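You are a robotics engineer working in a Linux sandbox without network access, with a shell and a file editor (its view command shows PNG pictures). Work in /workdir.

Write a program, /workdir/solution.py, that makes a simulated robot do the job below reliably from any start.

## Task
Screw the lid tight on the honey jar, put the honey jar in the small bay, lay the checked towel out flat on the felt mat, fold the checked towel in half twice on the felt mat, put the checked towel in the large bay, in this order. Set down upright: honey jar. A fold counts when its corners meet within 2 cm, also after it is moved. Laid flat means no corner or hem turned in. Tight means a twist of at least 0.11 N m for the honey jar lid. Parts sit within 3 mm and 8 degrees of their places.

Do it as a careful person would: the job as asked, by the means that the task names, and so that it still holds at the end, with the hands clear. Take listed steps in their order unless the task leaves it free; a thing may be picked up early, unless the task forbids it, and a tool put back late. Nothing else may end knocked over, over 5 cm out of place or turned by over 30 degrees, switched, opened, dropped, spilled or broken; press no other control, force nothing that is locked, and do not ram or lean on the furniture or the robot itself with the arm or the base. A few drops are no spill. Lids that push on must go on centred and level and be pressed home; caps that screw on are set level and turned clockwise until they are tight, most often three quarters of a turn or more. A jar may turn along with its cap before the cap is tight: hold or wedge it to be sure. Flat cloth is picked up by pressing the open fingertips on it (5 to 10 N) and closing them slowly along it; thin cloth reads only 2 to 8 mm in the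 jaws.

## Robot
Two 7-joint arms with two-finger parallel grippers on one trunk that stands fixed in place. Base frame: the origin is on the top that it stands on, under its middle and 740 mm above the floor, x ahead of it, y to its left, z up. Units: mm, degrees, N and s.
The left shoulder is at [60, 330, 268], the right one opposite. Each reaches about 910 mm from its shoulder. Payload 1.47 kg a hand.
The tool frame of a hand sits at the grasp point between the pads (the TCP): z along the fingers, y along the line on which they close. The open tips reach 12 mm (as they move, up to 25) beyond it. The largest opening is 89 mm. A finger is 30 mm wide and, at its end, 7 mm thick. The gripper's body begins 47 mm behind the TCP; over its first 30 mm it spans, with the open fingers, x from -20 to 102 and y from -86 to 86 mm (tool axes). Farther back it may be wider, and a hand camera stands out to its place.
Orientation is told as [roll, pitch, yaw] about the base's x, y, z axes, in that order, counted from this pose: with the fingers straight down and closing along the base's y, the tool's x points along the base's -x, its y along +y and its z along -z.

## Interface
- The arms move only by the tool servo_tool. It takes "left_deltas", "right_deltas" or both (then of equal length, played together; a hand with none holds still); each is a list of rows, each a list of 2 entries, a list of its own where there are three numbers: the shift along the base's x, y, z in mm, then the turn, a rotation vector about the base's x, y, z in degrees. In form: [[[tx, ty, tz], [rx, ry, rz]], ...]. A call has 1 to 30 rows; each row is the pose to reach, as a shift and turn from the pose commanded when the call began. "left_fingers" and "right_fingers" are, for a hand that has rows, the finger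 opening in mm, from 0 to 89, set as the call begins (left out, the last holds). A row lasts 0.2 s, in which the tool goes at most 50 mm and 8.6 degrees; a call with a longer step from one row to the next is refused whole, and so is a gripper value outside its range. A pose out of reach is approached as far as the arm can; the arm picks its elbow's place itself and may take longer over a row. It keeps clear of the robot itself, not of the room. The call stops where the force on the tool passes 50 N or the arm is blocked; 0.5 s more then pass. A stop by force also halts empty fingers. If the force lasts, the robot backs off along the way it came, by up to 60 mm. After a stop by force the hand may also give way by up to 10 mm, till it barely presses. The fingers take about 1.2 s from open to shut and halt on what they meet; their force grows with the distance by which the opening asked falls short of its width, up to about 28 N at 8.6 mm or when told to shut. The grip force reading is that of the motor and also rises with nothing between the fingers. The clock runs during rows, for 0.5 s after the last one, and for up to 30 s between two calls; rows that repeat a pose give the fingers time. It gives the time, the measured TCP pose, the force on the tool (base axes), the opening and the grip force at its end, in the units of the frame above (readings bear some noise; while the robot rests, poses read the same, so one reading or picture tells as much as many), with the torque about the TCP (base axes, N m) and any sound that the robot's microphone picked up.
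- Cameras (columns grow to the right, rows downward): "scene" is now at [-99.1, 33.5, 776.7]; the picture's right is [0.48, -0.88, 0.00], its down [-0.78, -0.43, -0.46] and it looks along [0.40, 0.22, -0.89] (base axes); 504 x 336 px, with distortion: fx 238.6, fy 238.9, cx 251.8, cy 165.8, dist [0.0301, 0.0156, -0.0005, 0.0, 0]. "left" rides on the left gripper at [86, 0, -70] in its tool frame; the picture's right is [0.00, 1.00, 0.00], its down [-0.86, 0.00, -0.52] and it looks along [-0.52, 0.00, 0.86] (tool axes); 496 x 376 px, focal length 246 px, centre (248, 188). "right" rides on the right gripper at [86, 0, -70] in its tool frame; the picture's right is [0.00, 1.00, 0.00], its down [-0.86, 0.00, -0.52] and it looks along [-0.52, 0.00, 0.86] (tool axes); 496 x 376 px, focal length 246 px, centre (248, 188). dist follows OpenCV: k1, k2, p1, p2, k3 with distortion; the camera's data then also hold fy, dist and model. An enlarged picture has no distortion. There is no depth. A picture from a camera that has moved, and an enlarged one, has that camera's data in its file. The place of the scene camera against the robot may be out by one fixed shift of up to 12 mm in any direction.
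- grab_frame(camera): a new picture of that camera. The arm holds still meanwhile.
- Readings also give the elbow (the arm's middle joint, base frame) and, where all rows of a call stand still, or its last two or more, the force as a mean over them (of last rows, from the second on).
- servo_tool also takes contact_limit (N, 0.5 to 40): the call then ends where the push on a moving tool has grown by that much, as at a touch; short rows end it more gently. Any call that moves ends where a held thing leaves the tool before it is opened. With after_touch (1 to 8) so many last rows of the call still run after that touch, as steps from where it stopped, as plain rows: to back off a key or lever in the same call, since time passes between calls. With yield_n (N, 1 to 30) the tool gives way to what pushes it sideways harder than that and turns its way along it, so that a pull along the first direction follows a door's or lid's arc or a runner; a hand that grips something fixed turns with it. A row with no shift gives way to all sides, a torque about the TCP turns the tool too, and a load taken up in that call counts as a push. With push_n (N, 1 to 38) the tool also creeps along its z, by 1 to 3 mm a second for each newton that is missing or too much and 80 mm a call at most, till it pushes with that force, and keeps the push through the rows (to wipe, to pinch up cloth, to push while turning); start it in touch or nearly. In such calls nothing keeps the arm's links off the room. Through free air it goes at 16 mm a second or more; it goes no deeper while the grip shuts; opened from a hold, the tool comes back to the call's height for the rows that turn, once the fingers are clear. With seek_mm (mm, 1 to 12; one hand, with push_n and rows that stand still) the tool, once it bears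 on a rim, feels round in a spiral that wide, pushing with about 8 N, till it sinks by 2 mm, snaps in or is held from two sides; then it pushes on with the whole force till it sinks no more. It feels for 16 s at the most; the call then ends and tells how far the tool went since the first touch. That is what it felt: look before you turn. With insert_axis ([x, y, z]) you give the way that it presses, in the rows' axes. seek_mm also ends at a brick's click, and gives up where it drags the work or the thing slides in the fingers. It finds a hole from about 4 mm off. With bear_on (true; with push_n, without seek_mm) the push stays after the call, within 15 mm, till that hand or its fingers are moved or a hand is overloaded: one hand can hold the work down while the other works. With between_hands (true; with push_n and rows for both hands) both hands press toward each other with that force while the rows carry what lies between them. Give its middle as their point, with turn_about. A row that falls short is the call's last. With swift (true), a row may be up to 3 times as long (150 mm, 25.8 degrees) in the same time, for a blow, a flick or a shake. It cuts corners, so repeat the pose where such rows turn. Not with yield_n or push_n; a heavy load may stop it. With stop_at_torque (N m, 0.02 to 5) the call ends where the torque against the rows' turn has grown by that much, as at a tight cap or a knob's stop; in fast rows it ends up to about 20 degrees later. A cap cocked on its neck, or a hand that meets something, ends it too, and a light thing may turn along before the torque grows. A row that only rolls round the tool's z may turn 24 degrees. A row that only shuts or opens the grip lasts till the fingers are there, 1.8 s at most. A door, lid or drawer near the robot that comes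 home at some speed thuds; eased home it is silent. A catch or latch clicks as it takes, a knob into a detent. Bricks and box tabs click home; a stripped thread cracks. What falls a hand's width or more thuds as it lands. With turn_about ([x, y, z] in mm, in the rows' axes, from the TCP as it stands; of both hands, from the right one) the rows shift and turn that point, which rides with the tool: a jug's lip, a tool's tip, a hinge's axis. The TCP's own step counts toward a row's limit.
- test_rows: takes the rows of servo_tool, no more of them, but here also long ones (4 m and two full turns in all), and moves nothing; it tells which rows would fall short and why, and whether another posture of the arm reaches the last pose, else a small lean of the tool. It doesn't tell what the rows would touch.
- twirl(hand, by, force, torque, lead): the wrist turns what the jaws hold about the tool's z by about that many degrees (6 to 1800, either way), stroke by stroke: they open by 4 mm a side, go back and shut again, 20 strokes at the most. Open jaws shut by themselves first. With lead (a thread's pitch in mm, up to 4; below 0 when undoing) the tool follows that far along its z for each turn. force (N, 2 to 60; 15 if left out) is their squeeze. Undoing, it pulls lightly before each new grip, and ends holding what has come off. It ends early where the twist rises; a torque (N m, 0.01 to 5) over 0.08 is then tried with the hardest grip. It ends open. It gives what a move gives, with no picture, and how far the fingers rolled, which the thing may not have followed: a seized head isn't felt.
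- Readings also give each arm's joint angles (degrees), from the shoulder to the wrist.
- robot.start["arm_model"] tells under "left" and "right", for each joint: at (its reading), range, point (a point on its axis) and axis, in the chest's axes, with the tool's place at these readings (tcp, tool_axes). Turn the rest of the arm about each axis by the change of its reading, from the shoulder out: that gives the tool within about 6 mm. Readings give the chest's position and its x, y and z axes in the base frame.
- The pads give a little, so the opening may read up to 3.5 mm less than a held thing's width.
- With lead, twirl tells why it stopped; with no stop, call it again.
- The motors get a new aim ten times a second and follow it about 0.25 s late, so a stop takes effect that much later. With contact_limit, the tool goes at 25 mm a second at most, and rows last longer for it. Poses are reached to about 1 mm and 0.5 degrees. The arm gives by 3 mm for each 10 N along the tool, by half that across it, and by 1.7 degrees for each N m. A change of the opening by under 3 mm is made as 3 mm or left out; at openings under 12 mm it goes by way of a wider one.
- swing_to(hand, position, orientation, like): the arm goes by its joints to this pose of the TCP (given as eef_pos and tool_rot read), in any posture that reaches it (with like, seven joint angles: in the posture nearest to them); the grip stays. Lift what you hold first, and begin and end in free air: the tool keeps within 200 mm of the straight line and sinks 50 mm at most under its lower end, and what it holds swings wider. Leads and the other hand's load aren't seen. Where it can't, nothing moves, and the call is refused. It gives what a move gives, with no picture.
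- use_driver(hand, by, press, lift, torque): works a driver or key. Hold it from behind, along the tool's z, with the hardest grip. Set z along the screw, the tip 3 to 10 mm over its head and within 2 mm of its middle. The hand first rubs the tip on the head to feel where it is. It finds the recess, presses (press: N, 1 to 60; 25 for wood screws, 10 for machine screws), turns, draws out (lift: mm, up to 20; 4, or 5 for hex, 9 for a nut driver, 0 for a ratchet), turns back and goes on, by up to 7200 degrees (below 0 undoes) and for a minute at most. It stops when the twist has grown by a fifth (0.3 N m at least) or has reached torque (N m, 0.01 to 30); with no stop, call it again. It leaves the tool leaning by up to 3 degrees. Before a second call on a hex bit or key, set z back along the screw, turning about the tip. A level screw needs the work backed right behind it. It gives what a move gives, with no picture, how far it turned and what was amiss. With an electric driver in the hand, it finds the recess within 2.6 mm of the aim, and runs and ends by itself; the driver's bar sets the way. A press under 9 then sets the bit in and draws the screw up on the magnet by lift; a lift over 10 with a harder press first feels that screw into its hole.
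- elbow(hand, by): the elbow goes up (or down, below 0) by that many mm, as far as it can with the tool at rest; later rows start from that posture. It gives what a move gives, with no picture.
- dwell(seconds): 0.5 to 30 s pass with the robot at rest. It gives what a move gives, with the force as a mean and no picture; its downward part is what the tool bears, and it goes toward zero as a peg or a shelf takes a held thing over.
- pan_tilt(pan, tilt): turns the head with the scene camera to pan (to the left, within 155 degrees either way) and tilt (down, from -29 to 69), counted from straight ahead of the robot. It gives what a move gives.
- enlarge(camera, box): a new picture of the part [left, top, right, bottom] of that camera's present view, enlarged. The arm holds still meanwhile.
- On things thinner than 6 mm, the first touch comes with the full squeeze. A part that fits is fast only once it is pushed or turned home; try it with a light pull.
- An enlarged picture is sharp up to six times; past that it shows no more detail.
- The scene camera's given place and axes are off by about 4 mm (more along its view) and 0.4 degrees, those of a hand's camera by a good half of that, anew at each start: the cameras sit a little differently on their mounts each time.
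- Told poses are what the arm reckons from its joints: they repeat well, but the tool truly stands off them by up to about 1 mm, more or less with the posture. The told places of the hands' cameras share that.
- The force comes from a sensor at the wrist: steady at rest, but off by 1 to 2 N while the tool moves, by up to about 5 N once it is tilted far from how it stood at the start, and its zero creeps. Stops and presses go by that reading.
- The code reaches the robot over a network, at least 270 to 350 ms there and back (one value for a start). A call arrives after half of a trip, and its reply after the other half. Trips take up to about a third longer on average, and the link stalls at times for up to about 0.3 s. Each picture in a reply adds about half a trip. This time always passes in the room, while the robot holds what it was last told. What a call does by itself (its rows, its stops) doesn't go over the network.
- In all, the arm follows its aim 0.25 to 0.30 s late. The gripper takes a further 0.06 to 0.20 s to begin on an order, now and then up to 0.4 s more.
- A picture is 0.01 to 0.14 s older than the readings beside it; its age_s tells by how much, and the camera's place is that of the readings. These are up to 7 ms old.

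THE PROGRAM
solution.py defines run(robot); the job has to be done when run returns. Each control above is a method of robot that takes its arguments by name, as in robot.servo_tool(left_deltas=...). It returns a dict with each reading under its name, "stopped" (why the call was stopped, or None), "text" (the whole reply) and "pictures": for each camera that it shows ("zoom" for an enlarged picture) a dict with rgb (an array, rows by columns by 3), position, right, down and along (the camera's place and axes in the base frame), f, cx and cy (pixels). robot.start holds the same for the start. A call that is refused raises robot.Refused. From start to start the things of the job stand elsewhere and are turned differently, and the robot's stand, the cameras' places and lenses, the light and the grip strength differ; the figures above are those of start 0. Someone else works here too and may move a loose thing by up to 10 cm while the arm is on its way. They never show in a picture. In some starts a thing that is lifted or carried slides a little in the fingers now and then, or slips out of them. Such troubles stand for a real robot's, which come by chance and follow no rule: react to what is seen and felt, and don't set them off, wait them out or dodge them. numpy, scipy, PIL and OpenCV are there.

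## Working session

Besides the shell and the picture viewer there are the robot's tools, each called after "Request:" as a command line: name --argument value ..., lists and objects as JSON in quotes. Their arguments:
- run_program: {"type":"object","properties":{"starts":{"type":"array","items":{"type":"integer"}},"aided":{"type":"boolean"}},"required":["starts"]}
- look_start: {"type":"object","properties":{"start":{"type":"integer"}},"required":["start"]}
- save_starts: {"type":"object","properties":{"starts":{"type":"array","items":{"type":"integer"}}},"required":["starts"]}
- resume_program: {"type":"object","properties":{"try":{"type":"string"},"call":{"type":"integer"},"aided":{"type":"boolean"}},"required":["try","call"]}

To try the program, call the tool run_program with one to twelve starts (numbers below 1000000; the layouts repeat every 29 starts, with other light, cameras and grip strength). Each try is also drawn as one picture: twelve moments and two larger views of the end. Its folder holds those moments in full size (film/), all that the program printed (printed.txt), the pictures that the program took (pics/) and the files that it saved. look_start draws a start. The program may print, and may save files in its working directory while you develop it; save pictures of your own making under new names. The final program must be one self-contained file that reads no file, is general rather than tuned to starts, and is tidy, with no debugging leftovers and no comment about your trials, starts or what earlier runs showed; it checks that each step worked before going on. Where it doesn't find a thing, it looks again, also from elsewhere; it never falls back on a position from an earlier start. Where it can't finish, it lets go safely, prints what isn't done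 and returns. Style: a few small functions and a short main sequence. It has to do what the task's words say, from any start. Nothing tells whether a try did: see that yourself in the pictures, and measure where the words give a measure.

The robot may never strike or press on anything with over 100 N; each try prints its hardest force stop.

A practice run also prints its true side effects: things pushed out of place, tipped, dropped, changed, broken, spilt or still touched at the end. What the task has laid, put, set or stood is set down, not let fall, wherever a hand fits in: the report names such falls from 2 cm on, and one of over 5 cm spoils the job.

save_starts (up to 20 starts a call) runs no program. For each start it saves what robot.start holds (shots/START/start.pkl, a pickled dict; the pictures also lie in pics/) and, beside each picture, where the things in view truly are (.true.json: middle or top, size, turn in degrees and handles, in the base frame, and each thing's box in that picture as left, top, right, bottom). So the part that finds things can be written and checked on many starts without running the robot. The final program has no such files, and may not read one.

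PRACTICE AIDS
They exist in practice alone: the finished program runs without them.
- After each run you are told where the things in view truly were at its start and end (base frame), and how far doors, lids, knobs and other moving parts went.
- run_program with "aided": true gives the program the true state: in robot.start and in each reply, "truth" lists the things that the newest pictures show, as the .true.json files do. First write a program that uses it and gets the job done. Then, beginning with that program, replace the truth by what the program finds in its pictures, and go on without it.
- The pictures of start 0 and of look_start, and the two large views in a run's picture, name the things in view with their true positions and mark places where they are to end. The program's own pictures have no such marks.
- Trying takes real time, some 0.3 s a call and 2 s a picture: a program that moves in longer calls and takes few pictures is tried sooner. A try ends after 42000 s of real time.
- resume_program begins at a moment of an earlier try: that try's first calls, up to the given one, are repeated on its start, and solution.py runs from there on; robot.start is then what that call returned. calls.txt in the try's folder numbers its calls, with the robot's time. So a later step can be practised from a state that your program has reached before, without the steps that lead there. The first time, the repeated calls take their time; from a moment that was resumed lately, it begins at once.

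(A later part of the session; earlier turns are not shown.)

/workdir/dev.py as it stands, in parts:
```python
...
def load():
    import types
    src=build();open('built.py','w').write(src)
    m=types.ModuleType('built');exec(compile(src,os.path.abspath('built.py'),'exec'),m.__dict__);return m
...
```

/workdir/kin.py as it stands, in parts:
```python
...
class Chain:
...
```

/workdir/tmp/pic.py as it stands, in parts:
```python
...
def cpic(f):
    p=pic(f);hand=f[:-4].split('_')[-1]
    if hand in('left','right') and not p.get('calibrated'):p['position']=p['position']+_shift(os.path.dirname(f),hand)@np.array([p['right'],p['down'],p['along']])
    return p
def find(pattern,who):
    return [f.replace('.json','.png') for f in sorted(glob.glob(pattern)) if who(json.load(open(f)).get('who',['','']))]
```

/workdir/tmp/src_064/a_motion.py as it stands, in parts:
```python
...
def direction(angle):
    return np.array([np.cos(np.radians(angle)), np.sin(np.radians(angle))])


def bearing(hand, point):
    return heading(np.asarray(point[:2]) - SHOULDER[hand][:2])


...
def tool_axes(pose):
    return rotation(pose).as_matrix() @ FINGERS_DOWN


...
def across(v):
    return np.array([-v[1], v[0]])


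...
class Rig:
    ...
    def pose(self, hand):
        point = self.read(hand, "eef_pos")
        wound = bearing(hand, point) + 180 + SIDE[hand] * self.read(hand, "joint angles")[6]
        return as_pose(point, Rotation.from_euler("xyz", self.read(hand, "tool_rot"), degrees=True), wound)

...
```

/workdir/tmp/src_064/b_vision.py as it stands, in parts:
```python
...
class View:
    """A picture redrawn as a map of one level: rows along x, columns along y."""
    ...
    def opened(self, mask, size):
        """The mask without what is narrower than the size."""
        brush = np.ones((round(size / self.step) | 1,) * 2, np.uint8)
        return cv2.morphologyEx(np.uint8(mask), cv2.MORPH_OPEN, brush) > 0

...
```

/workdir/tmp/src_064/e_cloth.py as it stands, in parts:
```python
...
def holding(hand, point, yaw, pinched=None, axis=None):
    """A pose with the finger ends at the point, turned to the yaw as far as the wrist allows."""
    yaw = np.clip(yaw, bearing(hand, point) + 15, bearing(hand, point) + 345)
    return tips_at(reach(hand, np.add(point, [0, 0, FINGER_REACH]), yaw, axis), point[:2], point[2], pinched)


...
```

```bash
cd /workdir; cat src/f_towel.py; cat tmp/batch.py; cat tmp/batch.json; cat tmp/sol_exp.py; cat tmp/job.py; cat dev.py
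```

```text
# ---------------------------------------------------------------- spreading the towel

DIAGONAL_SPAN, LONG_EDGE_SPAN, SLIDE_FORCE = 455, 350, 9


def towel_place(table):
    """The middle of the flat towel's near edge: far out and to the right, clear of the left arm's foot."""
    ahead, left = table.mat.at(MAT_SIZE[0] / 2 - TOWEL_SIZE[0] - 10, (TOWEL_SIZE[1] - MAT_SIZE[1]) / 2 + 10)
    return np.array([max(ahead, 108), left])


def take_heap(rig, table):
    """Pinch the towel where it juts out most, or on its top if it is in layers there, and tell with which hand."""
    outline = see_towel(rig, table)
    middle, box = outline.mean(0), Box(outline)
    hand = "left" if middle[1] > -60 else "right"
    park(rig, OTHER[hand])
    handy = np.array([radius(hand, point) > 250 and point[0] < table.edge - 15 for point in outline])
    point = outline[np.argmax(np.linalg.norm(outline - middle, axis=1) * handy)]
    if area(outline) < 0.85 * box.size.prod():
        pinch_tip(rig, hand, table, point, unit(point - middle), across(direction(bearing(hand, point))))
        if rig.width(hand) < 5:
            return hand
        release(rig, [hand])
    low = pinching(hand, 0.55 * point + 0.45 * middle, box.axes[1])
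    if not pinch(rig, hand, placed(low, z=low[2] + 8), 60):
        raise Trouble("the towel could not be pinched")
    return hand


def take_tail(rig, hand, table):
    """Let the towel hang from one hand, draw it out along the table, and pinch its tail with the other."""
    side, top = SIDE[hand], np.array([LANE, -150 * SIDE[hand], 560])
    turn = bearing(hand, top) + 180 + 45 * side - rig.pose(hand)[5]
    carry(rig, {hand: [[LANE, tips(rig, hand)[1] * 0.5, 330], top]}, turn, rest=4)
    carry(rig, {hand: [[LANE, 230 * side, 270], [LANE, 490 * side, 150]]})
    pinch_tip(rig, OTHER[hand], table, np.array([LANE, 70.0 * side]), -side * LEFTWARD, LEFTWARD)


def leave_to(rig, hand):
    """Let the towel that both hands hold hang from this one alone."""
    if tips(rig, hand)[2] < 100:
        x, y, _ = between_tips(rig)
        carry_edge(rig, [[(x + LANE + 40) / 2, y / 2, 200], [LANE + 40, 0, 320]], max(span_of(rig) - 12, 200))
    release(rig, [OTHER[hand]])
    park(rig, OTHER[hand])


def hold_diagonal(rig, table, hand):
    """End with two opposite corners in the hands: the tail of a freely hanging cloth is a corner."""
    for _ in range(4):
        take_tail(rig, hand, table)
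        if span_of(rig) > 330 and hang_between(rig, [LANE + 40, 0, 320], DIAGONAL_SPAN + 15) > DIAGONAL_SPAN:
            return
        hand = OTHER[hand]
        leave_to(rig, hand)
    raise Trouble("the towel did not come untangled")


def hold_long_edge(rig, table):
    """Lay the towel down by its diagonal, so that both other corners show; tell which hand swapped to the upper one."""
    span, line = span_of(rig), table.edge - 250
    carry_edge(rig, [[line + 300, 0, 320], [line + 300, 0, 130]], span)
    carry_edge(rig, [[line + 60, 0, 70], [line - 20, 0, 40]], span, step=30)
    picture = rig.overview()
    outline = find_towel(picture, table, (line + 150, 0), 180)
    if outline is None:
        raise Trouble("the towel's flaps were not seen")
    hand, tip = upper_flap(picture, outline)
    drop_end(rig, hand)
    pinch_tip(rig, hand, table, tip, np.array([1, 0.4 * SIDE[hand]]), unit(tip - tips(rig, OTHER[hand])[:2]))
    return hand


def lay_outward(rig, table):
    """Draw the towel out over the table until the held edge hangs over the far side; let go if it has unfolded."""
    y = towel_place(table)[1]
    span = hang_between(rig, [LANE, y, 310], TOWEL_SIZE[1] - 10) - 4
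    if span < LONG_EDGE_SPAN:
        return False
    carry_edge(rig, [[215, y, 300]], span, rest=2)
    carry_edge(rig, [[345, y, 180], [table.edge + 45, y, 40]], span, step=30)
    outline = find_towel(rig.overview(), table, (table.edge - 150, y), 200)
    trails = [table.edge - np.min(outline[np.abs(outline[:, 1] - y - aside) < 10, 0], initial=table.edge)
              for aside in (-110, 0, 110)] if outline is not None else [0]
    print("trails", trails)
    if np.mean(trails) < 190 or min(trails) < 140:
        return False
    release(rig, HANDS)
    return True


def see_near_corners(rig, table, ahead):
    """The corners of the towel's near edge, or None unless that edge lies out flat."""
    corners, missing = {}, []
    for hand in HANDS:
        near, toward = [ahead, towel_place(table)[1] + SIDE[hand] * TOWEL_SIZE[1] / 2], SIDE[hand] * LEFTWARD - AHEAD
        corners[hand], gap = corner_of(see_tip(rig, hand, table, np.array(near), toward), toward)
        missing.append(gap)
    print("near", corners, missing)
    return corners, max(missing) < 8 and abs(np.linalg.norm(corners["left"] - corners["right"]) - TOWEL_SIZE[1] - 8) < 17


def draw_in(rig, table, corners):
    """Press on the near corners and slide the towel in over the table's edge, which combs out the far ones."""
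    goals = {}
    for hand in HANDS:
        goal = towel_place(table) + SIDE[hand] * (TOWEL_SIZE[1] / 2 + 3) * LEFTWARD
        goals[hand] = pinching(hand, goal + [30, -SIDE[hand] * 36], LEFTWARD)
        press(rig, hand, goals[hand] + [*(corners[hand] - goal), 0, 0, 0, 0], 30, 6)
    for share in (0, 1 / 4, 1 / 3, 1 / 2, 1):
        ways = {}
        for hand in HANDS:
            pose, spare = rig.pose(hand), rig.read(hand, "force")[2] - SLIDE_FORCE
            ways[hand] = [placed(pose + share * (goals[hand] - pose), z=pose[2] + np.clip(0.2 * spare, -1.5, 1.5))]
        rig.move(ways, step=12)
    rise(rig, HANDS, 45)


def flat_corners(outline):
    """The towel's corners by (far or near, left or right), and whether it lies flat."""
    found = {key: corner_of(outline, np.array(key)) for key in ((1, 1), (1, -1), (-1, -1), (-1, 1))}
    corners, missing = (np.array(column) for column in zip(*found.values()))
    sides = np.linalg.norm(corners - np.roll(corners, 1, 0), axis=1) - np.tile(TOWEL_SIZE, 2)
    share = area(outline) / np.prod(TOWEL_SIZE)
    print("flat", round(share, 3), sides, missing)
    return dict(zip(found, corners)), share > 1 and missing.max() < 10 and -9 < sides.min() and sides.max() < 28


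def spread(rig, table):
    """Lay the towel out flat on the mat, and tell where its corners are."""
    hand = take_heap(rig, table)
    for _ in range(4):
        hold_diagonal(rig, table, hand)
        hand = hold_long_edge(rig, table)
        for relaid in range(4):
            if not lay_outward(rig, table):
                break
            edge, smooth = see_near_corners(rig, table, table.edge - 215)
            ahead = -1
            if smooth:
                draw_in(rig, table, edge)
                corners, flat = flat_corners(see_towel(rig, table))
                if flat:
                    return corners
                edge, ahead = {side: corners[1, SIDE[side]] for side in HANDS}, 1
            for side in HANDS:
                pinch_tip(rig, side, table, edge[side], np.array([0.6 * ahead, SIDE[side]]), LEFTWARD)
        leave_to(rig, hand)
    raise Trouble("the towel does not lie flat")
import sys,os,traceback,time;sys.path.insert(0,'/workdir');sys.path.insert(0,'/workdir/tmp')
import dev, numpy as np, json
def run(robot):
    cfg=json.load(open('/workdir/tmp/batch.json'))
    M=dev.load();spy=dev.Spy(robot,limit=cfg['minutes']*60);rig=M.Rig(spy)
    M.print=lambda *a:(print(*a) if str(a[0]).startswith(('TROUBLE','DONE')) else None,spy.log('>>>',*a))
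    M.VARIANT.update(cfg['variants'].get(os.getcwd().split('start')[-1],{}));M.print('VARIANT',M.VARIANT)
    def attempt(n,step,*a):
        try:return M.keep_trying(rig,n,step,*a)
        except M.Trouble as t:M.print('TROUBLE',t,[f.name for f in traceback.extract_tb(t.__traceback__)][2:])
    try:
        table=M.survey(rig)
        jar=attempt(3,M.close_jar,table)
        if jar is not None:attempt(2,M.stow_jar,table,jar)
        attempt(3,M.fold_and_stow,table)
        M.print('DONE')
    except dev.Late:M.print('TROUBLE late')
{"minutes": 95, "variants": {"30": {"lift": 44, "sag": 4, "turn": 90, "wide": 48}, "32": {"lift": 52, "sag": 11, "turn": 90, "wide": 48}, "33": {"lift": 60, "sag": 18, "turn": 90, "wide": 48}, "36": {"lift": 44, "sag": 4, "turn": -90, "wide": 48}, "37": {"lift": 52, "sag": 11, "turn": -90, "wide": 48}, "38": {"lift": 60, "sag": 18, "turn": -90, "wide": 48}, "39": {"lift": 44, "sag": 4, "turn": 90, "wide": 60}, "42": {"lift": 52, "sag": 11, "turn": 90, "wide": 60}, "43": {"lift": 60, "sag": 18, "turn": 90, "wide": 60}, "44": {"lift": 44, "sag": 4, "turn": -90, "wide": 60}, "46": {"lift": 52, "sag": 11, "turn": -90, "wide": 60}, "47": {"lift": 60, "sag": 18, "turn": -90, "wide": 60}}}import sys,os,traceback,time;sys.path.insert(0,'/workdir');sys.path.insert(0,'/workdir/tmp')
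import dev, numpy as np
def run(robot):
    M=dev.load();spy=dev.Spy(robot);rig=M.Rig(spy)
    M.print=lambda *a:(print(*a),spy.log('>>>',*a))
    print(time.strftime('%T'))
    import exp3
    try:exp3.go(M,rig,spy)
    except M.Trouble as t:M.print('TROUBLE',t,[f.name for f in traceback.extract_tb(t.__traceback__)][1:])
    print(time.strftime('%T'))
import json,sys
def q(*jobs): json.dump([j if isinstance(j,dict) else {'do':j} for j in jobs],open('/workdir/tmp/queue.json','w'))
SPADE='''
crease=np.array([387.,220.5]);outward=direction(87.7)
def spade(inset,z,tilt,w=89):
    p=np.array([0,0,0,*(tilt*across(outward)),90+heading(outward)]);A=tool_axes(p);s=np.sign(A[:2,1]@outward)
    p[:3]=np.array([*(crease-inset*outward),z+7*np.sin(np.radians(tilt))])-A@[0,s*w/2,FINGER_REACH-13*(max(w-22,0)/67)**2];return p
zoom=lambda:rig.call('enlarge',camera='left',box=[40,110,330,330])
'''
PROP=SPADE+'''
along=-across(outward)
def prop(inset,z,side=-60,w=70,lean=22):
    p=np.array([0,0,0,*(10*across(outward)+lean*across(-along)),360+heading(along)]);A=tool_axes(p);s=np.sign(A[:2,1]@outward)
    p[:3]=np.array([*(crease-inset*outward+side*along),z+1.2])-A@[-15*np.sign(A[2,0]),s*w/2,FINGER_REACH-13*(max(w-22,0)/67)**2];return p
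'''
LAY='''
rig.pinched['left']=TIP_MIDDLE
def lay(path,y=600):
    for p in path:
        carry(rig,{'left':[[x,y,z] for x,z in p]},step=20);truth(str(p[-1]))
    slip_off(rig, ["left"])
    look(rig, "left", table.tray.at(LARGE_BAY + 80, 0), 240, 180);truth('end')
'''
LIFT=SPADE+'''
along=-across(outward);corner=np.array([305.,224.])
def corner_up(h,inward=10,w=50,ins=15):
    low=leaning(corner+9*along-ins*outward,-along,22,360+heading(along))
    travel(rig,'right',low+[-60,-120,120,0,0,0])
    rig.go('right',low+[-25,0,75,0,0,0],fingers=w)
    print('pinch',pinch(rig,'right',low,w),rig.width('right'))
    home=rig.pose('right')
    rig.go('right',home+[0,-inward,h-14,0,0,0],step=20)
    return home
'''
"""development harness: builds the program from src/ and logs every call"""
import sys, glob, time, json, numpy as np, cv2, os
np.set_printoptions(precision=1,suppress=True,linewidth=200)
def build(files=None):
    files=files or sorted(glob.glob('/workdir/src/*.py'))
    return '\n\n'.join(open(f).read().strip('\n')+'\n' for f in files)
def load():
    import types
    src=build();open('built.py','w').write(src)
    m=types.ModuleType('built');exec(compile(src,os.path.abspath('built.py'),'exec'),m.__dict__);return m
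class Late(Exception):pass
class Spy:
    def __init__(s,robot,limit=1e9):
        s.limit=limit
        s.r=robot;s.start=robot.start;s.Refused=robot.Refused;s.f=open('log.txt','w');s.n=0;s.t0=time.time();s.truth={};s.last={}
        s.note(robot.start);s.s=dict(robot.start)
    def note(s,o):
        for t in o.get('truth',[]): s.truth[t['name']]=t
    def log(s,*a): print(*a,file=s.f,flush=True)
    def __getattr__(s,name):
        def f(**k):
            s.n+=1
            if time.time()-s.t0>s.limit:raise Late()
            fr=sys._getframe(1);who=[]
            while fr and len(who)<2:
                if fr.f_code.co_name not in('call','move','go','grip','swing','picture','f','<lambda>'):who.append(fr.f_code.co_name)
                fr=fr.f_back
            try:o=getattr(s.r,name)(**k)
            except s.Refused as e:
                s.log(s.n,name,who,'REFUSED',e,{a:b for a,b in k.items() if 'deltas' not in a});raise
            s.note(o);s.s.update(o)
            hs=[h for h in('left','right') if h+'_deltas' in k or k.get('hand')==h]
            opt=' '.join(f'{a}={b}' for a,b in k.items() if a not in('left_deltas','right_deltas','position','orientation','like','hand'))
            s.log(f"#{s.n} t={s.s.get('time',0):.1f} r={time.time()-s.t0:.0f} {name} {'<'.join(who)} {opt}")
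            if name!='test_rows':
              for h in hs:
                g=lambda n:np.array(o[h+'_'+n])
                s.log(f"      {h[0]} {g('eef_pos')} {g('tool_rot').round().astype(int)} F{g('force')} T{o[h+'_ft_torque']} w={o[h+'_gripper_width']}/{o[h+'_grasp_force']} el{g('elbow').round().astype(int)} j7={int(g('joint angles')[6])}")
            for l in o['text'].split('\n'):
                if not l.startswith(('time','left_','right_','chest','head pan','taken','left joints','right joints','stops so')) and 'f, cx' not in l and 'changed by as much' not in l: s.log('      !',l)
            for n,t in s.truth.items():
                if n=='checked towel': d=f"{np.array(t['own_corners']).astype(int).tolist()} open={t['lies_open']} top={t['top_z']:.0f}"
                else: d=f"{np.array(t.get('centre',t.get('top'))).astype(int).tolist()} yaw={t['yaw']:.0f} tilt={t.get('tilt')}"
                if s.last.get(n)!=d and n!='candle': s.log('      *',n,d)
                s.last[n]=d
            for c,p in o.get('pictures',{}).items():
                os.makedirs('my',exist_ok=True)
                cv2.imwrite(f'my/{s.n:03d}_{c}.png',p['rgb'][...,::-1])
                json.dump({**{a:(b.tolist() if hasattr(b,'tolist') else b) for a,b in p.items() if a!='rgb'},'truth':s.truth,'who':who,'state':{a:b for a,b in s.s.items() if a.startswith(('left_','right_'))}},open(f'my/{s.n:03d}_{c}.json','w'))
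            return o
        return f
```

```bash
cd /workdir; cat src/d_jar.py; cat kin.py; cat tmp/fake.py; cat tmp/pic.py; cat tmp/sum.py; cat tmp/cs.sh tmp/lg.sh tmp/f2.py
```

```text
# ---------------------------------------------------------------- the jar

LID_LOOSE, LID_TIGHT = 67.0, 64.0
TWIST_WANTED = 0.15
JAR_VIEWPOINTS = [(420, -230, 330, 190), (400, -360, 330, 150), (330, -80, 330, 220), (430, 0, 330, 180)]


def locate(rig, hand, name, finder, near=None, turn=180):
    """Find the thing, and hover over it until it is seen right under the hand."""
    for first in range(6):
        if near is None:
            viewpoints = np.roll(JAR_VIEWPOINTS, -(first // 2), axis=0)
            near = search(rig, hand, name, lambda picture: finder(picture, (310, -200), 290), viewpoints)
        seen = finder(look(rig, hand, near, CLEAR_HEIGHT, bearing(hand, near) + turn), near, 110)
        if seen is not None and np.linalg.norm(seen[:2] - near[:2]) < 20:
            return seen
        near = seen
    raise Trouble(f"the {name} was not found from close by")


def lid_on_jar(picture, near, half):
    return find_lid(picture, near, half, [LID_ON_JAR])


def holds_jar(rig, hand):
    return 44 < rig.width(hand) < 56


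def check_holds(rig, hand, name):
    if not holds_jar(rig, hand):
        raise Trouble(f"the {name} is not in the {hand} hand")


def grasp(rig, hand, name, xy, top, tips):
    """Take a round thing from above, with the finger ends at the given height."""
    pose = reach(hand, [*xy[:2], tips + FINGER_REACH], rig.pose(hand)[5])
    rig.go(hand, tips_at(pose, xy[:2], top + 12), fingers=72)
    low = tips_at(pose, xy[:2], tips)
    if lower(rig, hand, low, 6) > low[2] + 4:
        raise Trouble(f"the fingers landed on something at the {name}")
    rig.grip([hand], 0)
    check_holds(rig, hand, name)
    rig.taken[hand] = rig.pose(hand)
    return rig.pose(hand)


def set_down(rig, hand, name, pose):
    """Lower the held thing to about this pose, and let go once it stands."""
    rig.go(hand, placed(pose, z=pose[2] + 18))
    check_holds(rig, hand, name)
    lower(rig, hand, placed(pose, z=pose[2] - 10), 2.5)
    open_up(rig, hand)


def open_up(rig, hand):
    rig.grip([hand], 70)
    rig.taken.pop(hand, None)
    withdraw(rig, hand)


def clear_spots(mat):
    """Places beside the mat that suit both arms, the best first."""
    edge = mat.at(0, -MAT_SIZE[1] / 2)[1]
    return [np.array([x, min(edge - 45, -130) - y]) for y in (0, 70, 140) for x in (350, 385, 315)]


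def make_room(rig, table, lid):
    """Find the open jar, and see that the hand can stand upright over it and get at the lid."""
    finder = lambda picture, near, half: find_jar(picture, near, half, lid)
    jar = locate(rig, "right", "jar", finder)
    if radius("right", jar) > 255 and np.linalg.norm(jar - lid[:2]) > 125:
        return jar
    spot = max(clear_spots(table.mat), key=lambda spot: min(np.linalg.norm(spot - lid[:2]), 140))
    start = grasp(rig, "right", "jar", jar, JAR_HEIGHT, 22)
    end = placed(start, start[:2] + spot - jar)
    rig.go("right", placed(start, z=start[2] + 25), rest=1)
    rig.go("right", placed(end, z=end[2] + 25), step=30)
    set_down(rig, "right", "jar", end)
    return spot


def aim_lid(rig, held, lid, jar):
    """Carry the lid to the jar, and tell where exactly the jar stands."""
    for _ in range(4):
        shift = np.append(jar - lid[:2] - 25 * tool_axes(held)[:2, 0], 130)
        rig.go("right", held + np.append(shift, [0, 0, 0]))
        check_holds(rig, "right", "lid")
        seen = find_jar(rig.picture("right"), jar, 130, lid + shift)
        if seen is None:
            break
        if np.linalg.norm(seen - jar) < 20:
            return seen
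        jar = seen
    raise Trouble("the jar was not where it had been")


def seat_lid(rig, seat):
    """Lower the lid on the neck and feel for the place where it sinks; tell whether it did."""
    rig.go("right", placed(seat, z=seat[2] + 18))
    if lower(rig, "right", placed(seat, z=seat[2] - 3), 2.5) > seat[2] + 0.5:
        rig.grip(["right"], 0, rows=3, push_n=6, seek_mm=5, insert_axis=[0, 0, -1])
    check_holds(rig, "right", "lid")
    return -7 < rig.pose("right")[2] - seat[2] < 0.7


def put_lid_on(rig, table):
    """Lay the lid on the jar, unless it is there already, and tell where the jar stands."""
    lid = locate(rig, "right", "lid", find_lid)
    if lid[2] == LID_ON_JAR:
        return lid[:2]
    jar = make_room(rig, table, lid)
    lid = locate(rig, "right", "lid", lambda *view: find_lid(*view, [LID_HEIGHT]), lid)
    held = grasp(rig, "right", "lid", lid, LID_HEIGHT, 1.5)
    rig.go("right", placed(held, held[:2] + 30 * direction(bearing("right", held)), held[2] + 100))
    for _ in range(3):
        jar = aim_lid(rig, held, lid, jar)
        if seat_lid(rig, placed(held, held[:2] + jar - lid[:2], held[2] + LID_LOOSE - LID_HEIGHT)):
            open_up(rig, "right")
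            return jar
        withdraw(rig, "right")
    raise Trouble("the lid did not sink on the neck")


def run_lid_down(rig, jar):
    """Turn the lid down its thread and lift the jar by it."""
    lid = locate(rig, "right", "lid on the jar", lid_on_jar, jar, turn=335)
    empty = rig.read("right", "force")[2]
    grasp(rig, "right", "lid", lid, LID_LOOSE, LID_LOOSE - LID_HEIGHT + 1)
    rig.grip(["right"], 0, rows=2, push_n=4)
    for _ in range(2):
        rig.call("servo_tool", right_deltas=[[[0, 0, 0], [0, 0, -14 * row]] for row in range(1, 11)], push_n=4)
    standing = rig.taken["right"] = rig.pose("right") * [1, 1, 1, 0, 0, 1]
    rig.go("right", placed(standing, z=standing[2] + 10), rest=3)
    if empty - rig.read("right", "force")[2] < 1.1:
        raise Trouble("the lid did not take the thread")
    return standing


def twist(rig):
    rig.grip(["right"], 0, rows=4)
    return rig.read("right", "ft_torque")[2]


def turn_lid_tight(rig):
    """Turn the lid of the jar that the left hand holds until the wrist feels enough twist."""
    check_holds(rig, "left", "jar")
    slack = twist(rig)
    for _ in range(24):
        if rig.read("right", "joint angles")[6] > 152:
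            rig.grip(["right"], 66)
            rig.go("right", rig.pose("right") + [0, 0, 0, 0, 0, 80])
            rig.grip(["right"], 0)
        rig.call("servo_tool", right_deltas=[[[0, 0, -0.03 * row], [0, 0, -3 * row]] for row in range(1, 7)],
                 stop_at_torque=0.13)
        if abs(twist(rig) - slack) > TWIST_WANTED:
            return
    raise Trouble("the lid did not get tight")


def close_jar(rig, table):
    """Screw the lid on with the right hand while the left holds the jar, and tell where it stands."""
    park(rig, "left")
    standing = run_lid_down(rig, put_lid_on(rig, table))
    spot = clear_spots(table.mat)[0]
    rig.go("right", placed(standing, z=105), placed(standing, spot, 105), placed(standing, spot, 205), step=30)
    check_holds(rig, "right", "jar")
    side = np.array([*spot, 150, -89.8, 0, 270])
    beside = placed(side, spot + [0, 120], 210)
    rig.swing("left", beside, like=[35, 10, 0, 145, 115, 79, 23])
    side[5] = beside[5] = yaw_along([0, 1], rig.pose("left")[5])
    try:
        rig.go("left", placed(side, spot + [0, 60]), side, fingers=80)
        rig.grip(["left"], 0)
        turn_lid_tight(rig)
    finally:
        rig.grip(["left"], 80)
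        rig.go("left", placed(side, spot + [0, 60]), beside)
    set_down(rig, "right", "jar", placed(rig.pose("right") * [1, 1, 1, 0, 0, 1], z=standing[2]))
    return spot


def stow_jar(rig, table, jar):
    """Stand the closed jar in the small bay."""
    park(rig, "right")
    tray = table.tray = locate_tray(rig, table.tray.centre)
    bay = tray.at(SMALL_BAY, 0)
    lid = locate(rig, "left", "jar", lid_on_jar, jar)
    start = grasp(rig, "left", "jar", lid, LID_TIGHT, 24)
    end = np.array([*bay, start[2] + TRAY_FLOOR, *start[3:5], yaw_along(tray.axes[0], 180)])
    height = start[2] + 95
    rig.go("left", placed(start, z=height), rest=1)
    rig.go("left", placed(end, [400, (lid[1] + bay[1]) / 2], height), placed(end, z=height), step=35, rest=1)
    rig.go("left", placed(end, z=end[2] + TRAY_HEIGHT + 5))
    if lower(rig, "left", placed(end, z=end[2] + 18), 3) > end[2] + 22:
        raise Trouble("the jar met something above the bay")
    set_down(rig, "left", "jar", end)
    if lid_match(look(rig, "left", bay, CLEAR_HEIGHT + 20, end[5]), bay, 20, LID_TIGHT + TRAY_FLOOR)[0] < 0.45:
        raise Trouble("the jar is not seen standing in the small bay")
import numpy as np, pickle
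from scipy.spatial.transform import Rotation as Rot
from scipy.optimize import least_squares
DOWN=np.diag([-1.,1,-1])
def rot(roll=0,pitch=0,yaw=0): return Rot.from_euler('xyz',[roll,pitch,yaw],degrees=True).as_matrix()@DOWN
def rpy(R): return Rot.from_matrix(R@DOWN).as_euler('xyz',degrees=True)
class Chain:
    def __init__(s,start,hand):
        m=start['arm_model'][hand]
        s.at=np.array(m['at']);s.rng=np.array(m['range']);c=np.array(start['chest position'])
        s.pt=np.array(m['point'])+c;s.ax=np.array(m['axis']);s.ax/=np.linalg.norm(s.ax,axis=1)[:,None]
        s.tcp=np.array(m['tcp'])+c;s.R=np.array(m['tool_axes']).T
    def fk(s,q):
        R=np.eye(3);t=np.zeros(3);pts=[];axs=[]
        for i in range(7):
            pts.append(R@s.pt[i]+t);axs.append(R@s.ax[i])
            Q=Rot.from_rotvec(s.ax[i]*np.radians(q[i]-s.at[i])).as_matrix()
            t=t+R@(s.pt[i]-Q@s.pt[i]);R=R@Q
        return R@s.tcp+t,R@s.R,np.array(pts),np.array(axs)
    def ik(s,p,R,q0,w3=0.02,w=0.002):
        def f(q):
            a,B,_,_=s.fk(q)
            return np.r_[a-p,np.degrees(Rot.from_matrix(B@R.T).as_rotvec())*3,w3*(q[2]-q0[2]),w*(q-q0)]
        r=least_squares(f,np.clip(q0,s.rng[:,0]+3,s.rng[:,1]-3),bounds=(s.rng[:,0]+2,s.rng[:,1]-2))
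        return r.x,np.linalg.norm(r.fun[:6])
if __name__=='__main__':
    np.set_printoptions(precision=1,suppress=True,linewidth=150)
    st=pickle.load(open('shots/0/start.pkl','rb'))
    for h in ('left','right'):
        c=Chain(st,h)
        p,R,pts,axs=c.fk(np.zeros(7));print(h,p,rpy(R));print(np.c_[pts,axs])
    for s in range(29):
        st=pickle.load(open(f'shots/{s}/start.pkl','rb'))
        print(s,st['left_joint angles'],st['left_elbow'],st['right_joint angles'],st['right_elbow'])
# dry run with a kinematic stand-in, to catch plain coding errors
import sys,os,pickle;sys.path.insert(0,'/workdir');os.chdir('/workdir/tmp')
import dev,numpy as np,vis,glob
from scipy.spatial.transform import Rotation as R
M=dev.load()
class B(M.Box):
    def __init__(s,c,size): s.centre=np.array(c,float);s.size=np.array(size,float);s.axes=np.eye(2)
class Fake:
    class Refused(Exception):pass
    def __init__(s):
        s.start=pickle.load(open('/workdir/shots/0/start.pkl','rb'));s.s={k:v for k,v in s.start.items() if k.startswith(('left','right'))};s.t=0;s.w=50;s.tq=0;s.n=0
    def setp(s,h,p,r):
        s.s[h+'_eef_pos']=list(p);s.s[h+'_tool_rot']=list(r.as_euler('xyz',degrees=True))
    def out(s): s.n+=1;return {**s.s,'stopped':None,'text':'','time':s.t}
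    def servo_tool(s,**k):
        for h in M.HANDS:
            rows=k.get(h+'_deltas')
            if not rows: continue
            assert len(rows)<=30
            P=np.array([[0,0,0]]+[r[0] for r in rows]);Q=R.from_rotvec([[0,0,0]]+[r[1] for r in rows],degrees=True)
            assert np.linalg.norm(np.diff(P,axis=0),axis=1).max()<=50
            d=np.degrees((Q[1:]*Q[:-1].inv()).magnitude()).max();assert d<=8.6 or 'push_n' in k,d
            s.setp(h,np.add(s.s[h+'_eef_pos'],rows[-1][0]),Q[-1]*R.from_euler('xyz',s.s[h+'_tool_rot'],degrees=True))
            j=list(s.s[h+'_joint angles']);j[6]+=M.SIDE[h]*sum((Q[i+1]*Q[i].inv()).as_rotvec(degrees=True)[2] for i in range(len(rows)));s.s[h+'_joint angles']=j
            if h+'_fingers' in k: s.s[h+'_gripper_width']=k[h+'_fingers'] or s.w
            if 'push_n' in k: s.s[h+'_force']=[0,0,-2.2]
            if 'stop_at_torque' in k: s.s[h+'_ft_torque']=[0,0,.2]
        s.t+=len(k.get('left_deltas') or k['right_deltas'])*.2+.9
        return s.out()
    def swing_to(s,hand,position,orientation,like):
        s.setp(hand,position,R.from_euler('xyz',orientation,degrees=True));s.s[hand+'_joint angles']=like;s.t+=3.5;return s.out()
    def grab_frame(s,camera): return {'pictures':{camera:None}}
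import warnings;warnings.simplefilter('ignore')
f=Fake();rig=M.Rig(f);mat=B((265,110),(410,550));tray=B((275,535),(400,244))
M.find_mat=lambda p:mat;M.find_tray=lambda p:tray
M.find_lid=lambda p,near,half,levels=(12,):np.array([200.,-200,levels[0]]) if half>200 else np.array([*near[:2],levels[0]],float)
M.cloth_ahead=lambda *a:3.
M.lid_match=lambda *a:(.8,None)
M.find_jar=lambda p,near,half,lid=None:np.array([230.,-300]) if half>200 else np.array(near[:2],float)
def rect(c,a,b): 
    k=np.array([[a,b],[a,-b],[-a,-b],[-a,b],[a,b]])/2+c;return np.vstack([np.linspace(k[i],k[i+1],200)[:-1] for i in range(4)])
S={'o':rect([310,70],300,450)}
M.find_towel=lambda p,tray,near,half:S['o']
M.Rig.picture=lambda s,h:None;M.Rig.overview=lambda s:None
M.upper_flap=lambda p,o:('right',np.array([480.,-90]))
def see_tip(rig,hand,tray,near,toward):
    M.look(rig,hand,near,220);return rect(near-np.where(toward>=0,1,-1)*[100,100],200,200)
M.see_tip=see_tip
M.View=lambda *a:type('V',(),{'rgb':np.zeros((3,3,3))})
M.Rig.picture=lambda s,h:{'rgb':np.ones((3,3,3))}
Fake.dwell=lambda s,**k:s.out()
M.find_towel=lambda p,tray,near,half,z=0:S['o']
if __name__=='__main__':
    f.w=50;S['o']=rect([310,70],333,460)
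    table=M.survey(rig);jar=M.close_jar(rig,table);M.stow_jar(rig,table,jar);print(f.t,f.n);f.w=4
    corners=M.spread(rig,table);print(f.t)
    cs=M.check_size
    M.check_size=lambda *a:(S.update(o=rect([385,70],170,460)),cs(*a))[1]
    strip=M.fold_lengthwise(rig,table,corners)
    M.check_size=lambda *a:(S.update(o=rect([340,100],170,235)),cs(*a))[1]
    M.clamp_packet(rig,table,M.fold_across(rig,table,strip));M.lay_in_bay(rig,table.tray);print(f.t,f.n);M.check_size=cs;M.let_go(rig)
import json,cv2,numpy as np,sys
sys.path.insert(0,'/workdir')
import dev
M=dev.load()
def pic(f):
    j=json.load(open(f.replace('.png','.json')));p={k:(np.array(v) if isinstance(v,list) else v) for k,v in j.items()}
    p['rgb']=cv2.imread(f)[...,::-1].copy()
    p['fingers']=[] if 'zoom' in f or 'scene' in f else [M.FINGER_IN_VIEW,M.FINGER_IN_VIEW*[-1,1]+[496,0]]
    return p
def box(c,size):return M.Box([np.array(c[:2])+np.array(size)/2*[a,b] for a in(1,-1) for b in(1,-1)])
def table(p):
    c=np.array(p['truth']['felt mat']['top'][:2]);return M.Table(box(c,M.MAT_SIZE),box(c+[10,425],M.TRAY_SIZE))
import glob,os,functools
@functools.lru_cache(None)
def _shift(d,hand):
    A=[]
    for f in sorted(glob.glob(d+f'/*_{hand}.png')):
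        p=pic(f)
        if p['state'][hand+'_gripper_width']>87.5:A.append(M.camera_shift(p))
        if len(A)==3:break
    return np.median(A,0) if A else np.zeros(3)
def cpic(f):
    p=pic(f);hand=f[:-4].split('_')[-1]
    if hand in('left','right') and not p.get('calibrated'):p['position']=p['position']+_shift(os.path.dirname(f),hand)@np.array([p['right'],p['down'],p['along']])
    return p
def find(pattern,who):
    return [f.replace('.json','.png') for f in sorted(glob.glob(pattern)) if who(json.load(open(f)).get('who',['','']))]
# sum.py run [starts] : one line of events per start
import sys,glob,re,json,numpy as np
run=sys.argv[1];only=sys.argv[2:]
for d in sorted(glob.glob(f'/workdir/runs/{run}_start*'),key=lambda d:int(d.split('start')[-1])):
    s=d.split('start')[-1]
    if only and s not in only:continue
    out=[];n='';C=None
    for l in open(d+'/log.txt'):
        if l.startswith('#'):n=l.split()[0]
        if '* checked towel' in l:C=np.array(json.loads(l.split('checked towel')[1].split(' open')[0]))
        if not l.startswith('>>>'):continue
        l=re.sub(r'np\.float64\(([^)]*)\)',r'\1',l[4:].strip());w=l.split()[0];N=[float(x) for x in re.findall(r'-?\d+\.?\d*',l)]
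        D=lambda i,j:int(np.linalg.norm(C[i]-C[j]))
        if w in('VARIANT','side'):continue
        if w=='span':out.append(f'sp{N[0]:.0f}')
        elif w=='flaps':pass
        elif w=='trails':out.append('tr'+'/'.join(f'{x:.0f}' for x in N))
        elif w=='near':out.append(f'{n}near{np.hypot(N[0]-N[2],N[1]-N[3]):.0f}:{N[-2]:.0f},{N[-1]:.0f}')
        elif w=='flat':out.append(f'{n}flat{N[0]:.2f}:'+','.join(f'{x:.0f}' for x in N[1:5])+f':{max(N[5:]):.0f}')
        elif w=='first':out.append(f'{n}FIRST{N[2]:.0f}x{N[3]:.0f}(true {D(1,2)},{D(0,3)})')
        elif w in('second','clamp','laid'):out.append(f'{n}{w.upper()}'+('%.0fx%.0f'%(N[2],N[3]) if w=='second' else ''.join(map(str,N[:1])))+f'(gap {max(D(i,j) for i in range(4) for j in range(4))})')
        elif w=='beneath':out.append(f'{n}ben{N[0]:.0f}/w{N[1]}/m{N[2]:.0f}')
        else:out.append(f'{n}<{l.replace("fold_and_stow: ","")[:48]}>')
    print(f'== {s}:',' '.join(out))
#!/bin/bash
# cs.sh dir from to: corner history
awk -v a=${2:-0} -v b=${3:-9999} '/^#/{n=substr($1,2)+0} n>=a&&n<=b' /workdir/runs/$1/log.txt | grep "^#\|checked towel" | cut -c1-130 | grep -B1 "checked" | grep -v '^--' | paste - - | sed -E 's/ +/ /g; s/servo_tool//; s/checked towel//; s/ [rt]=[0-9.]*//g; s/<[a-z_<>]*//; s/, /,/g; s/ open=[0-9.]*//; s/_fingers//g' | tr -d '\t*'
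#!/bin/bash
# lg.sh run start from to : compact log
awk -v a=$3 -v b=$4 '/^#/{n=substr($1,2)+0} n>=a&&n<=b' /workdir/runs/$1_start$2/log.txt | grep -v "bay\|felt mat\|gift tray\|candle" | sed -E 's/ el\[[^]]*\]//; s/ T\[[^]]*\]//; s/ r=[0-9]+//; s/servo_tool //; s/checked towel //; s/; the commanded.*//; s/_fingers//g; s/, /,/g' | tr -s ' ' | tr '\n' ' ' | sed 's/#/\n#/g'; echo
import sys,re,json,numpy as np,glob
run=sys.argv[1]
for d in sorted(glob.glob(f'/workdir/runs/{run}_start*')):
    calls=[];C=None
    for l in open(d+'/log.txt'):
        if l.startswith('#'):calls.append(dict(h=l,C=C,w={}))
        elif '* checked towel' in l:C=calls[-1]['C']=np.array(json.loads(l.split('checked towel')[1].split(' open')[0]));calls[-1]['top']=l.split('top=')[1].strip()
        elif re.match(r' +[lr] \[',l):calls[-1]['w'][l.split()[0]]=(re.search(r'w=([\d.]+)',l)[1],re.search(r'\[([^]]*)\]',l)[1])
        elif l.startswith('>>> first'):calls[-1]['first']=1
    i=[k for k,c in enumerate(calls) if 'first' in c]
    if not i:continue
    C0=calls[i[0]]['C'];order=sorted(range(4),key=lambda k:(-(C0[k,1]>C0[:,1].mean()).astype(int),-C0[k,2]))
    print('==',d.split('start')[-1],'order: left top, left low, right top, right low',C0[order][:,:2].tolist())
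    for c in calls[i[0]:i[0]+36]:
        if any(k in c['h'] for k in('nip<','rise<hold','left_fingers=0','shift_pair','check_size')) or 'fold_across<' in c['h'] and 'top' in c:
            X=c['C'][order];print('  ',c['h'].split()[0],c['h'].split()[4][:10],'dx',(X[:,0]-X[:,0].mean()).round().astype(int),'dy',(X-C0[order])[:,1] if X[0,1]-X[2,1]>100 else X[:,1]-X[:,1].min(),'z',X[:,2],{k:v[0] for k,v in c['w'].items()},c.get('top',''))
```

```bash
cd /workdir; cat > tmp/ik2.py <<'E'
import sys;sys.path.insert(0,'/workdir');sys.path.insert(0,'/workdir/tmp')
import os;os.chdir('/workdir/tmp')
import dev,kin,pickle,numpy as np
M=dev.load()
st=pickle.load(open('/workdir/shots/0/start.pkl','rb'));c=kin.Chain(st,'left')
def edgewise(P,T,psi):
    t=M.direction(90-psi);pose=np.array([0,0,0,*(T*M.across(t)),180-psi],float)
    pose[:3]=np.array(P)-M.tool_axes(pose)@[-15,0,24.5];return pose
def path(poses,q):
    for p in poses:
        q,e=c.ik(p[:3],M.tool_axes(p),q,w3=0.01)
        _,_,pts,_=c.fk(q)
        print(p.round(),q.round(),round(e,1),'el',pts[3].round(),'wr',pts[5].round())
    return q
for mx,my,sh in((315,160,0),(315,160,60),(315,110,60),(265,110,30),(215,110,0)):
    b=mx+260;cy=my-39-226+sh;print('mat',mx,my,'cy',cy)
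    p0=M.holding('left',[b-180,cy+440,70],277)
    a=M.bearing('left',p0);q=np.array([-a,0,0,130,0,60,p0[5]-a-180.])
    P=[edgewise([b+40,cy+10,60],70,15),edgewise([b+40,cy,1.5],75,15),edgewise([b+4,cy,1.5],75,15),edgewise([b-105,0,470],70,0),edgewise([b-105,200,230],60,0),edgewise([b-105,-26,15],50,0)]
    q=path([p0,*np.linspace(p0,P[0],4)[1:]],q)
    q=path(P[1:],q)
E
python3 tmp/ik2.py
```

```text
mat 315 160 cy -105
[395. 335.  94.   0.  -0. 277.] [ -1. -12.  -0. 155.   0.  38.  96.] 0.0 el [ 49. 330. 565.] wr [319. 334. 341.]
[475. 198.  86. -23.   6. 240.] [  8.   9.   1. 132.  33.  46.  44.] 0.0 el [158. 316. 548.] wr [428. 274. 328.]
[555.  61.  77. -45.  12. 202.] [ 12.  33.   2. 105.  56.  59.  -2.] 0.0 el [259. 287. 485.] wr [536. 217. 281.]
[635. -77.  68. -68.  18. 165.] [ 16.  64.   3.  65.  73.  74. -36.] 0.0 el [334. 249. 350.] wr [632. 148. 195.]
[636. -86.   8. -72.  19. 165.] [ 16.  76.   3.  55.  77.  77. -40.] 0.0 el [345. 245. 285.] wr [637. 147. 118.]
[600. -86.   8. -72.  19. 165.] [ 17.  68.   3.  70.  80.  75. -46.] 0.0 el [338. 243. 328.] wr [607. 144. 125.]
[485.  23. 478. -70.   0. 180.] [  9.  -9.   3. 110.  73.  75.  -7.] 0.0 el [ 67. 326. 565.] wr [410. 252. 572.]
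[485. 221. 242. -60.   0. 180.] [-15.   1.   2. 127.  59.  80. -39.] 0.0 el [117. 343. 560.] wr [426. 411. 407.]
[485.  -7.  31. -50.   0. 180.] [ 23.  29.   3. 122.  88.  42. -51.] 0.0 el [232. 253. 498.] wr [437. 144. 235.]
mat 315 160 cy -45
[395. 395.  94.   0.  -0. 277.] [-11. -11.   0. 154.   0.  38.  86.] 0.0 el [ 55. 329. 565.] wr [320. 381. 341.]
[475. 258.  86. -23.   6. 240.] [ -0.   9.   1. 133.  30.  49.  38.] 0.0 el [156. 330. 549.] wr [431. 328. 330.]
[555. 121.  77. -45.  12. 202.] [  5.  32.   2. 107.  53.  63.  -5.] 0.0 el [257. 311. 490.] wr [539. 274. 284.]
[635. -17.  68. -68.  18. 165.] [ 10.  60.   3.  71.  71.  77. -40.] 0.0 el [335. 277. 367.] wr [635. 206. 199.]
[636. -26.   8. -72.  19. 165.] [ 10.  72.   3.  62.  74.  80. -43.] 0.0 el [350. 274. 306.] wr [640. 205. 122.]
[600. -26.   8. -72.  19. 165.] [ 11.  65.   3.  76.  76.  78. -50.] 0.0 el [342. 273. 343.] wr [610. 203. 128.]
[485.  23. 478. -70.   0. 180.] [  9.  -9.   3. 110.  73.  75.  -7.] 0.0 el [ 66. 326. 565.] wr [410. 252. 572.]
[485. 221. 242. -60.   0. 180.] [-15.   1.   3. 127.  59.  80. -39.] 0.0 el [117. 343. 560.] wr [426. 411. 407.]
[485.  -7.  31. -50.   0. 180.] [ 23.  29.   4. 122.  88.  42. -51.] 0.0 el [232. 253. 498.] wr [437. 144. 235.]
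mat 315 110 cy -95
[395. 345.  94.   0.  -0. 277.] [ -3. -12.  -0. 155.   0.  38.  94.] 0.0 el [ 49. 330. 565.] wr [319. 342. 341.]
[475. 208.  86. -23.   6. 240.] [  6.   9.   1. 132.  33.  47.  43.] 0.0 el [158. 318. 549.] wr [429. 283. 328.]
[555.  71.  77. -45.  12. 202.] [ 11.  33.   2. 106.  55.  60.  -3.] 0.0 el [258. 291. 486.] wr [537. 227. 282.]
[635. -67.  68. -68.  18. 165.] [ 15.  63.   3.  67.  73.  75. -37.] 0.0 el [334. 254. 354.] wr [633. 158. 196.]
[636. -76.   8. -72.  19. 165.] [ 15.  76.   3.  56.  77.  77. -40.] 0.0 el [346. 250. 290.] wr [638. 157. 119.]
[600. -76.   8. -72.  19. 165.] [ 16.  68.   3.  71.  79.  75. -47.] 0.0 el [339. 248. 331.] wr [608. 154. 125.]
[485.  23. 478. -70.   0. 180.] [  9.  -9.   3. 110.  73.  75.  -7.] 0.0 el [ 67. 326. 565.] wr [410. 252. 572.]
[485. 221. 242. -60.   0. 180.] [-15.   1.   2. 127.  59.  80. -39.] 0.0 el [117. 343. 560.] wr [426. 411. 407.]
[485.  -7.  31. -50.   0. 180.] [ 23.  29.   3. 122.  88.  42. -51.] 0.0 el [232. 253. 498.] wr [437. 144. 235.]
mat 265 110 cy -125
[345. 315.  94.  -0.  -0. 277.] [  3. -23.  -0. 164.   0.  39. 100.] 0.0 el [ -7. 334. 558.] wr [269. 319. 341.]
[425. 178.  86. -23.   6. 240.] [ 13.   2.   1. 142.  36.  43.  45.] 0.0 el [121. 316. 559.] wr [378. 256. 327.]
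[505.  41.  77. -45.  12. 202.] [ 16.  27.   2. 116.  61.  55.  -5.] 0.0 el [230. 279. 506.] wr [488. 195. 283.]
[585. -97.  68. -68.  18. 165.] [ 20.  55.   2.  80.  78.  70. -43.] 0.0 el [314. 237. 391.] wr [587. 125. 201.]
[ 586. -106.    8.  -72.   19.  165.] [ 19.  67.   3.  72.  82.  73. -47.] 0.0 el [333. 231. 334.] wr [594. 124. 126.]
[ 550. -106.    8.  -72.   19.  165.] [ 21.  61.   3.  83.  85.  72. -53.] 0.0 el [323. 228. 363.] wr [563. 121. 130.]
[435.  23. 478. -70.   0. 180.] [ 11. -18.   3. 120.  73.  73.  -6.] 0.0 el [ 19. 336. 563.] wr [359. 252. 571.]
[435. 221. 242. -60.   0. 180.] [-16.  -8.   1. 137.  58.  81. -41.] 0.0 el [ 73. 332. 565.] wr [377. 410. 409.]
[435.  -7.  31. -50.   0. 180.] [ 27.  24.   3. 131.  95.  41. -56.] 0.0 el [207. 252. 514.] wr [393. 141. 238.]
mat 215 110 cy -155
[296. 285.  95.   1.   3. 277.] [ 11. -32.  -0. 169.  -0.  46. 108.] 0.0 el [-50. 351. 544.] wr [234. 297. 345.]
[376. 148.  86. -22.   8. 240.] [ 20.  -4.   0. 149.  37.  41.  50.] 0.0 el [ 91. 319. 564.] wr [336. 231. 327.]
[456.  11.  77. -45.  13. 202.] [ 23.  22.   1. 123.  66.  52.  -5.] 0.0 el [205. 269. 520.] wr [443. 164. 284.]
[ 535. -127.   68.  -68.   18.  165.] [ 25.  50.   2.  91.  84.  67. -47.] 0.0 el [292. 220. 418.] wr [540.  92. 205.]
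[ 536. -136.    8.  -72.   19.  165.] [ 25.  61.   2.  83.  89.  70. -53.] 0.0 el [315. 211. 363.] wr [549.  91. 130.]
[ 500. -136.    8.  -72.   19.  165.] [ 26.  56.   2.  92.  92.  69. -58.] 0.0 el [304. 208. 386.] wr [518.  89. 134.]
[385.  23. 478. -70.   0. 180.] [ 14. -28.   2. 128.  73.  72.  -4.] 0.0 el [-28. 350. 552.] wr [309. 253. 568.]
[385. 221. 242. -60.   0. 180.] [-17. -17.   1. 146.  57.  83. -41.] 0.0 el [ 26. 319. 563.] wr [328. 410. 409.]
[385.  -7.  31. -50.   0. 180.] [ 32.  19.   2. 139. 103.  40. -61.] 0.0 el [182. 253. 528.] wr [349. 139. 240.]
```

```bash
cd /workdir; cat > tmp/br.py <<'E'
from pic import *
def find_brink(picture, near):
    view = M.View(picture, near, 90, 0, 0.5)
    bare = view.opened(view.seen & (view.red < -0.08) & (view.rgb[..., 1] > 50), 5)
    ends = [view.xy[column, 0, 0].max() for column in bare.T if column.any()]
    return np.median(ends) if ends else None
for f in find('/workdir/runs/064_start*/my/*_left.json',lambda w:'check_size' in w or 'search' in w):
    p=cpic(f);c=p['truth']['felt mat']['top'];b=c[0]+260
    if abs(p['position'][0]-b)>60 or abs(p['position'][1]-c[1])>80:continue
    r=find_brink(p,(b,p['position'][1]))
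    print(f[14:],p['position'].round(),round(r-b,1))
E
cd tmp; python3 br.py | awk '{k=substr($1,1,12); if(c[k]++<2)print}'
```

```text
064_start30/my/003_left.png [523. 160. 496.] -1.0
064_start30/my/073_left.png [489.  68. 476.] -1.5
064_start32/my/003_left.png [528. 162. 504.] -0.5
064_start32/my/076_left.png [546. 124. 484.] -1.0
064_start33/my/003_left.png [528. 159. 500.] -2.0
064_start33/my/085_left.png [543. 119. 481.] -2.0
064_start36/my/003_left.png [528. 158. 502.] -1.0
064_start36/my/078_left.png [495.  65. 482.] -1.0
064_start37/my/003_left.png [524. 161. 501.] -1.5
064_start37/my/107_left.png [491.  71. 481.] -1.5
064_start38/my/003_left.png [524. 158. 502.] -0.5
064_start38/my/083_left.png [541. 118. 481.] -0.5
064_start39/my/003_left.png [525. 162. 502.] -1.5
064_start39/my/082_left.png [490.  72. 482.] -2.0
064_start42/my/003_left.png [527. 162. 501.] -2.0
064_start42/my/077_left.png [493.  73. 482.] -2.0
064_start43/my/003_left.png [525. 161. 500.] -1.0
064_start43/my/083_left.png [542. 120. 481.] -1.5
064_start44/my/003_left.png [524. 157. 503.] -0.5
064_start44/my/088_left.png [541. 118. 483.] -0.5
064_start46/my/003_left.png [526. 161. 499.] -0.5
064_start46/my/079_left.png [495.  71. 479.] -1.0
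064_start47/my/003_left.png [521. 160. 497.] -4.0
064_start47/my/081_left.png [535. 120. 478.] -3.5
```

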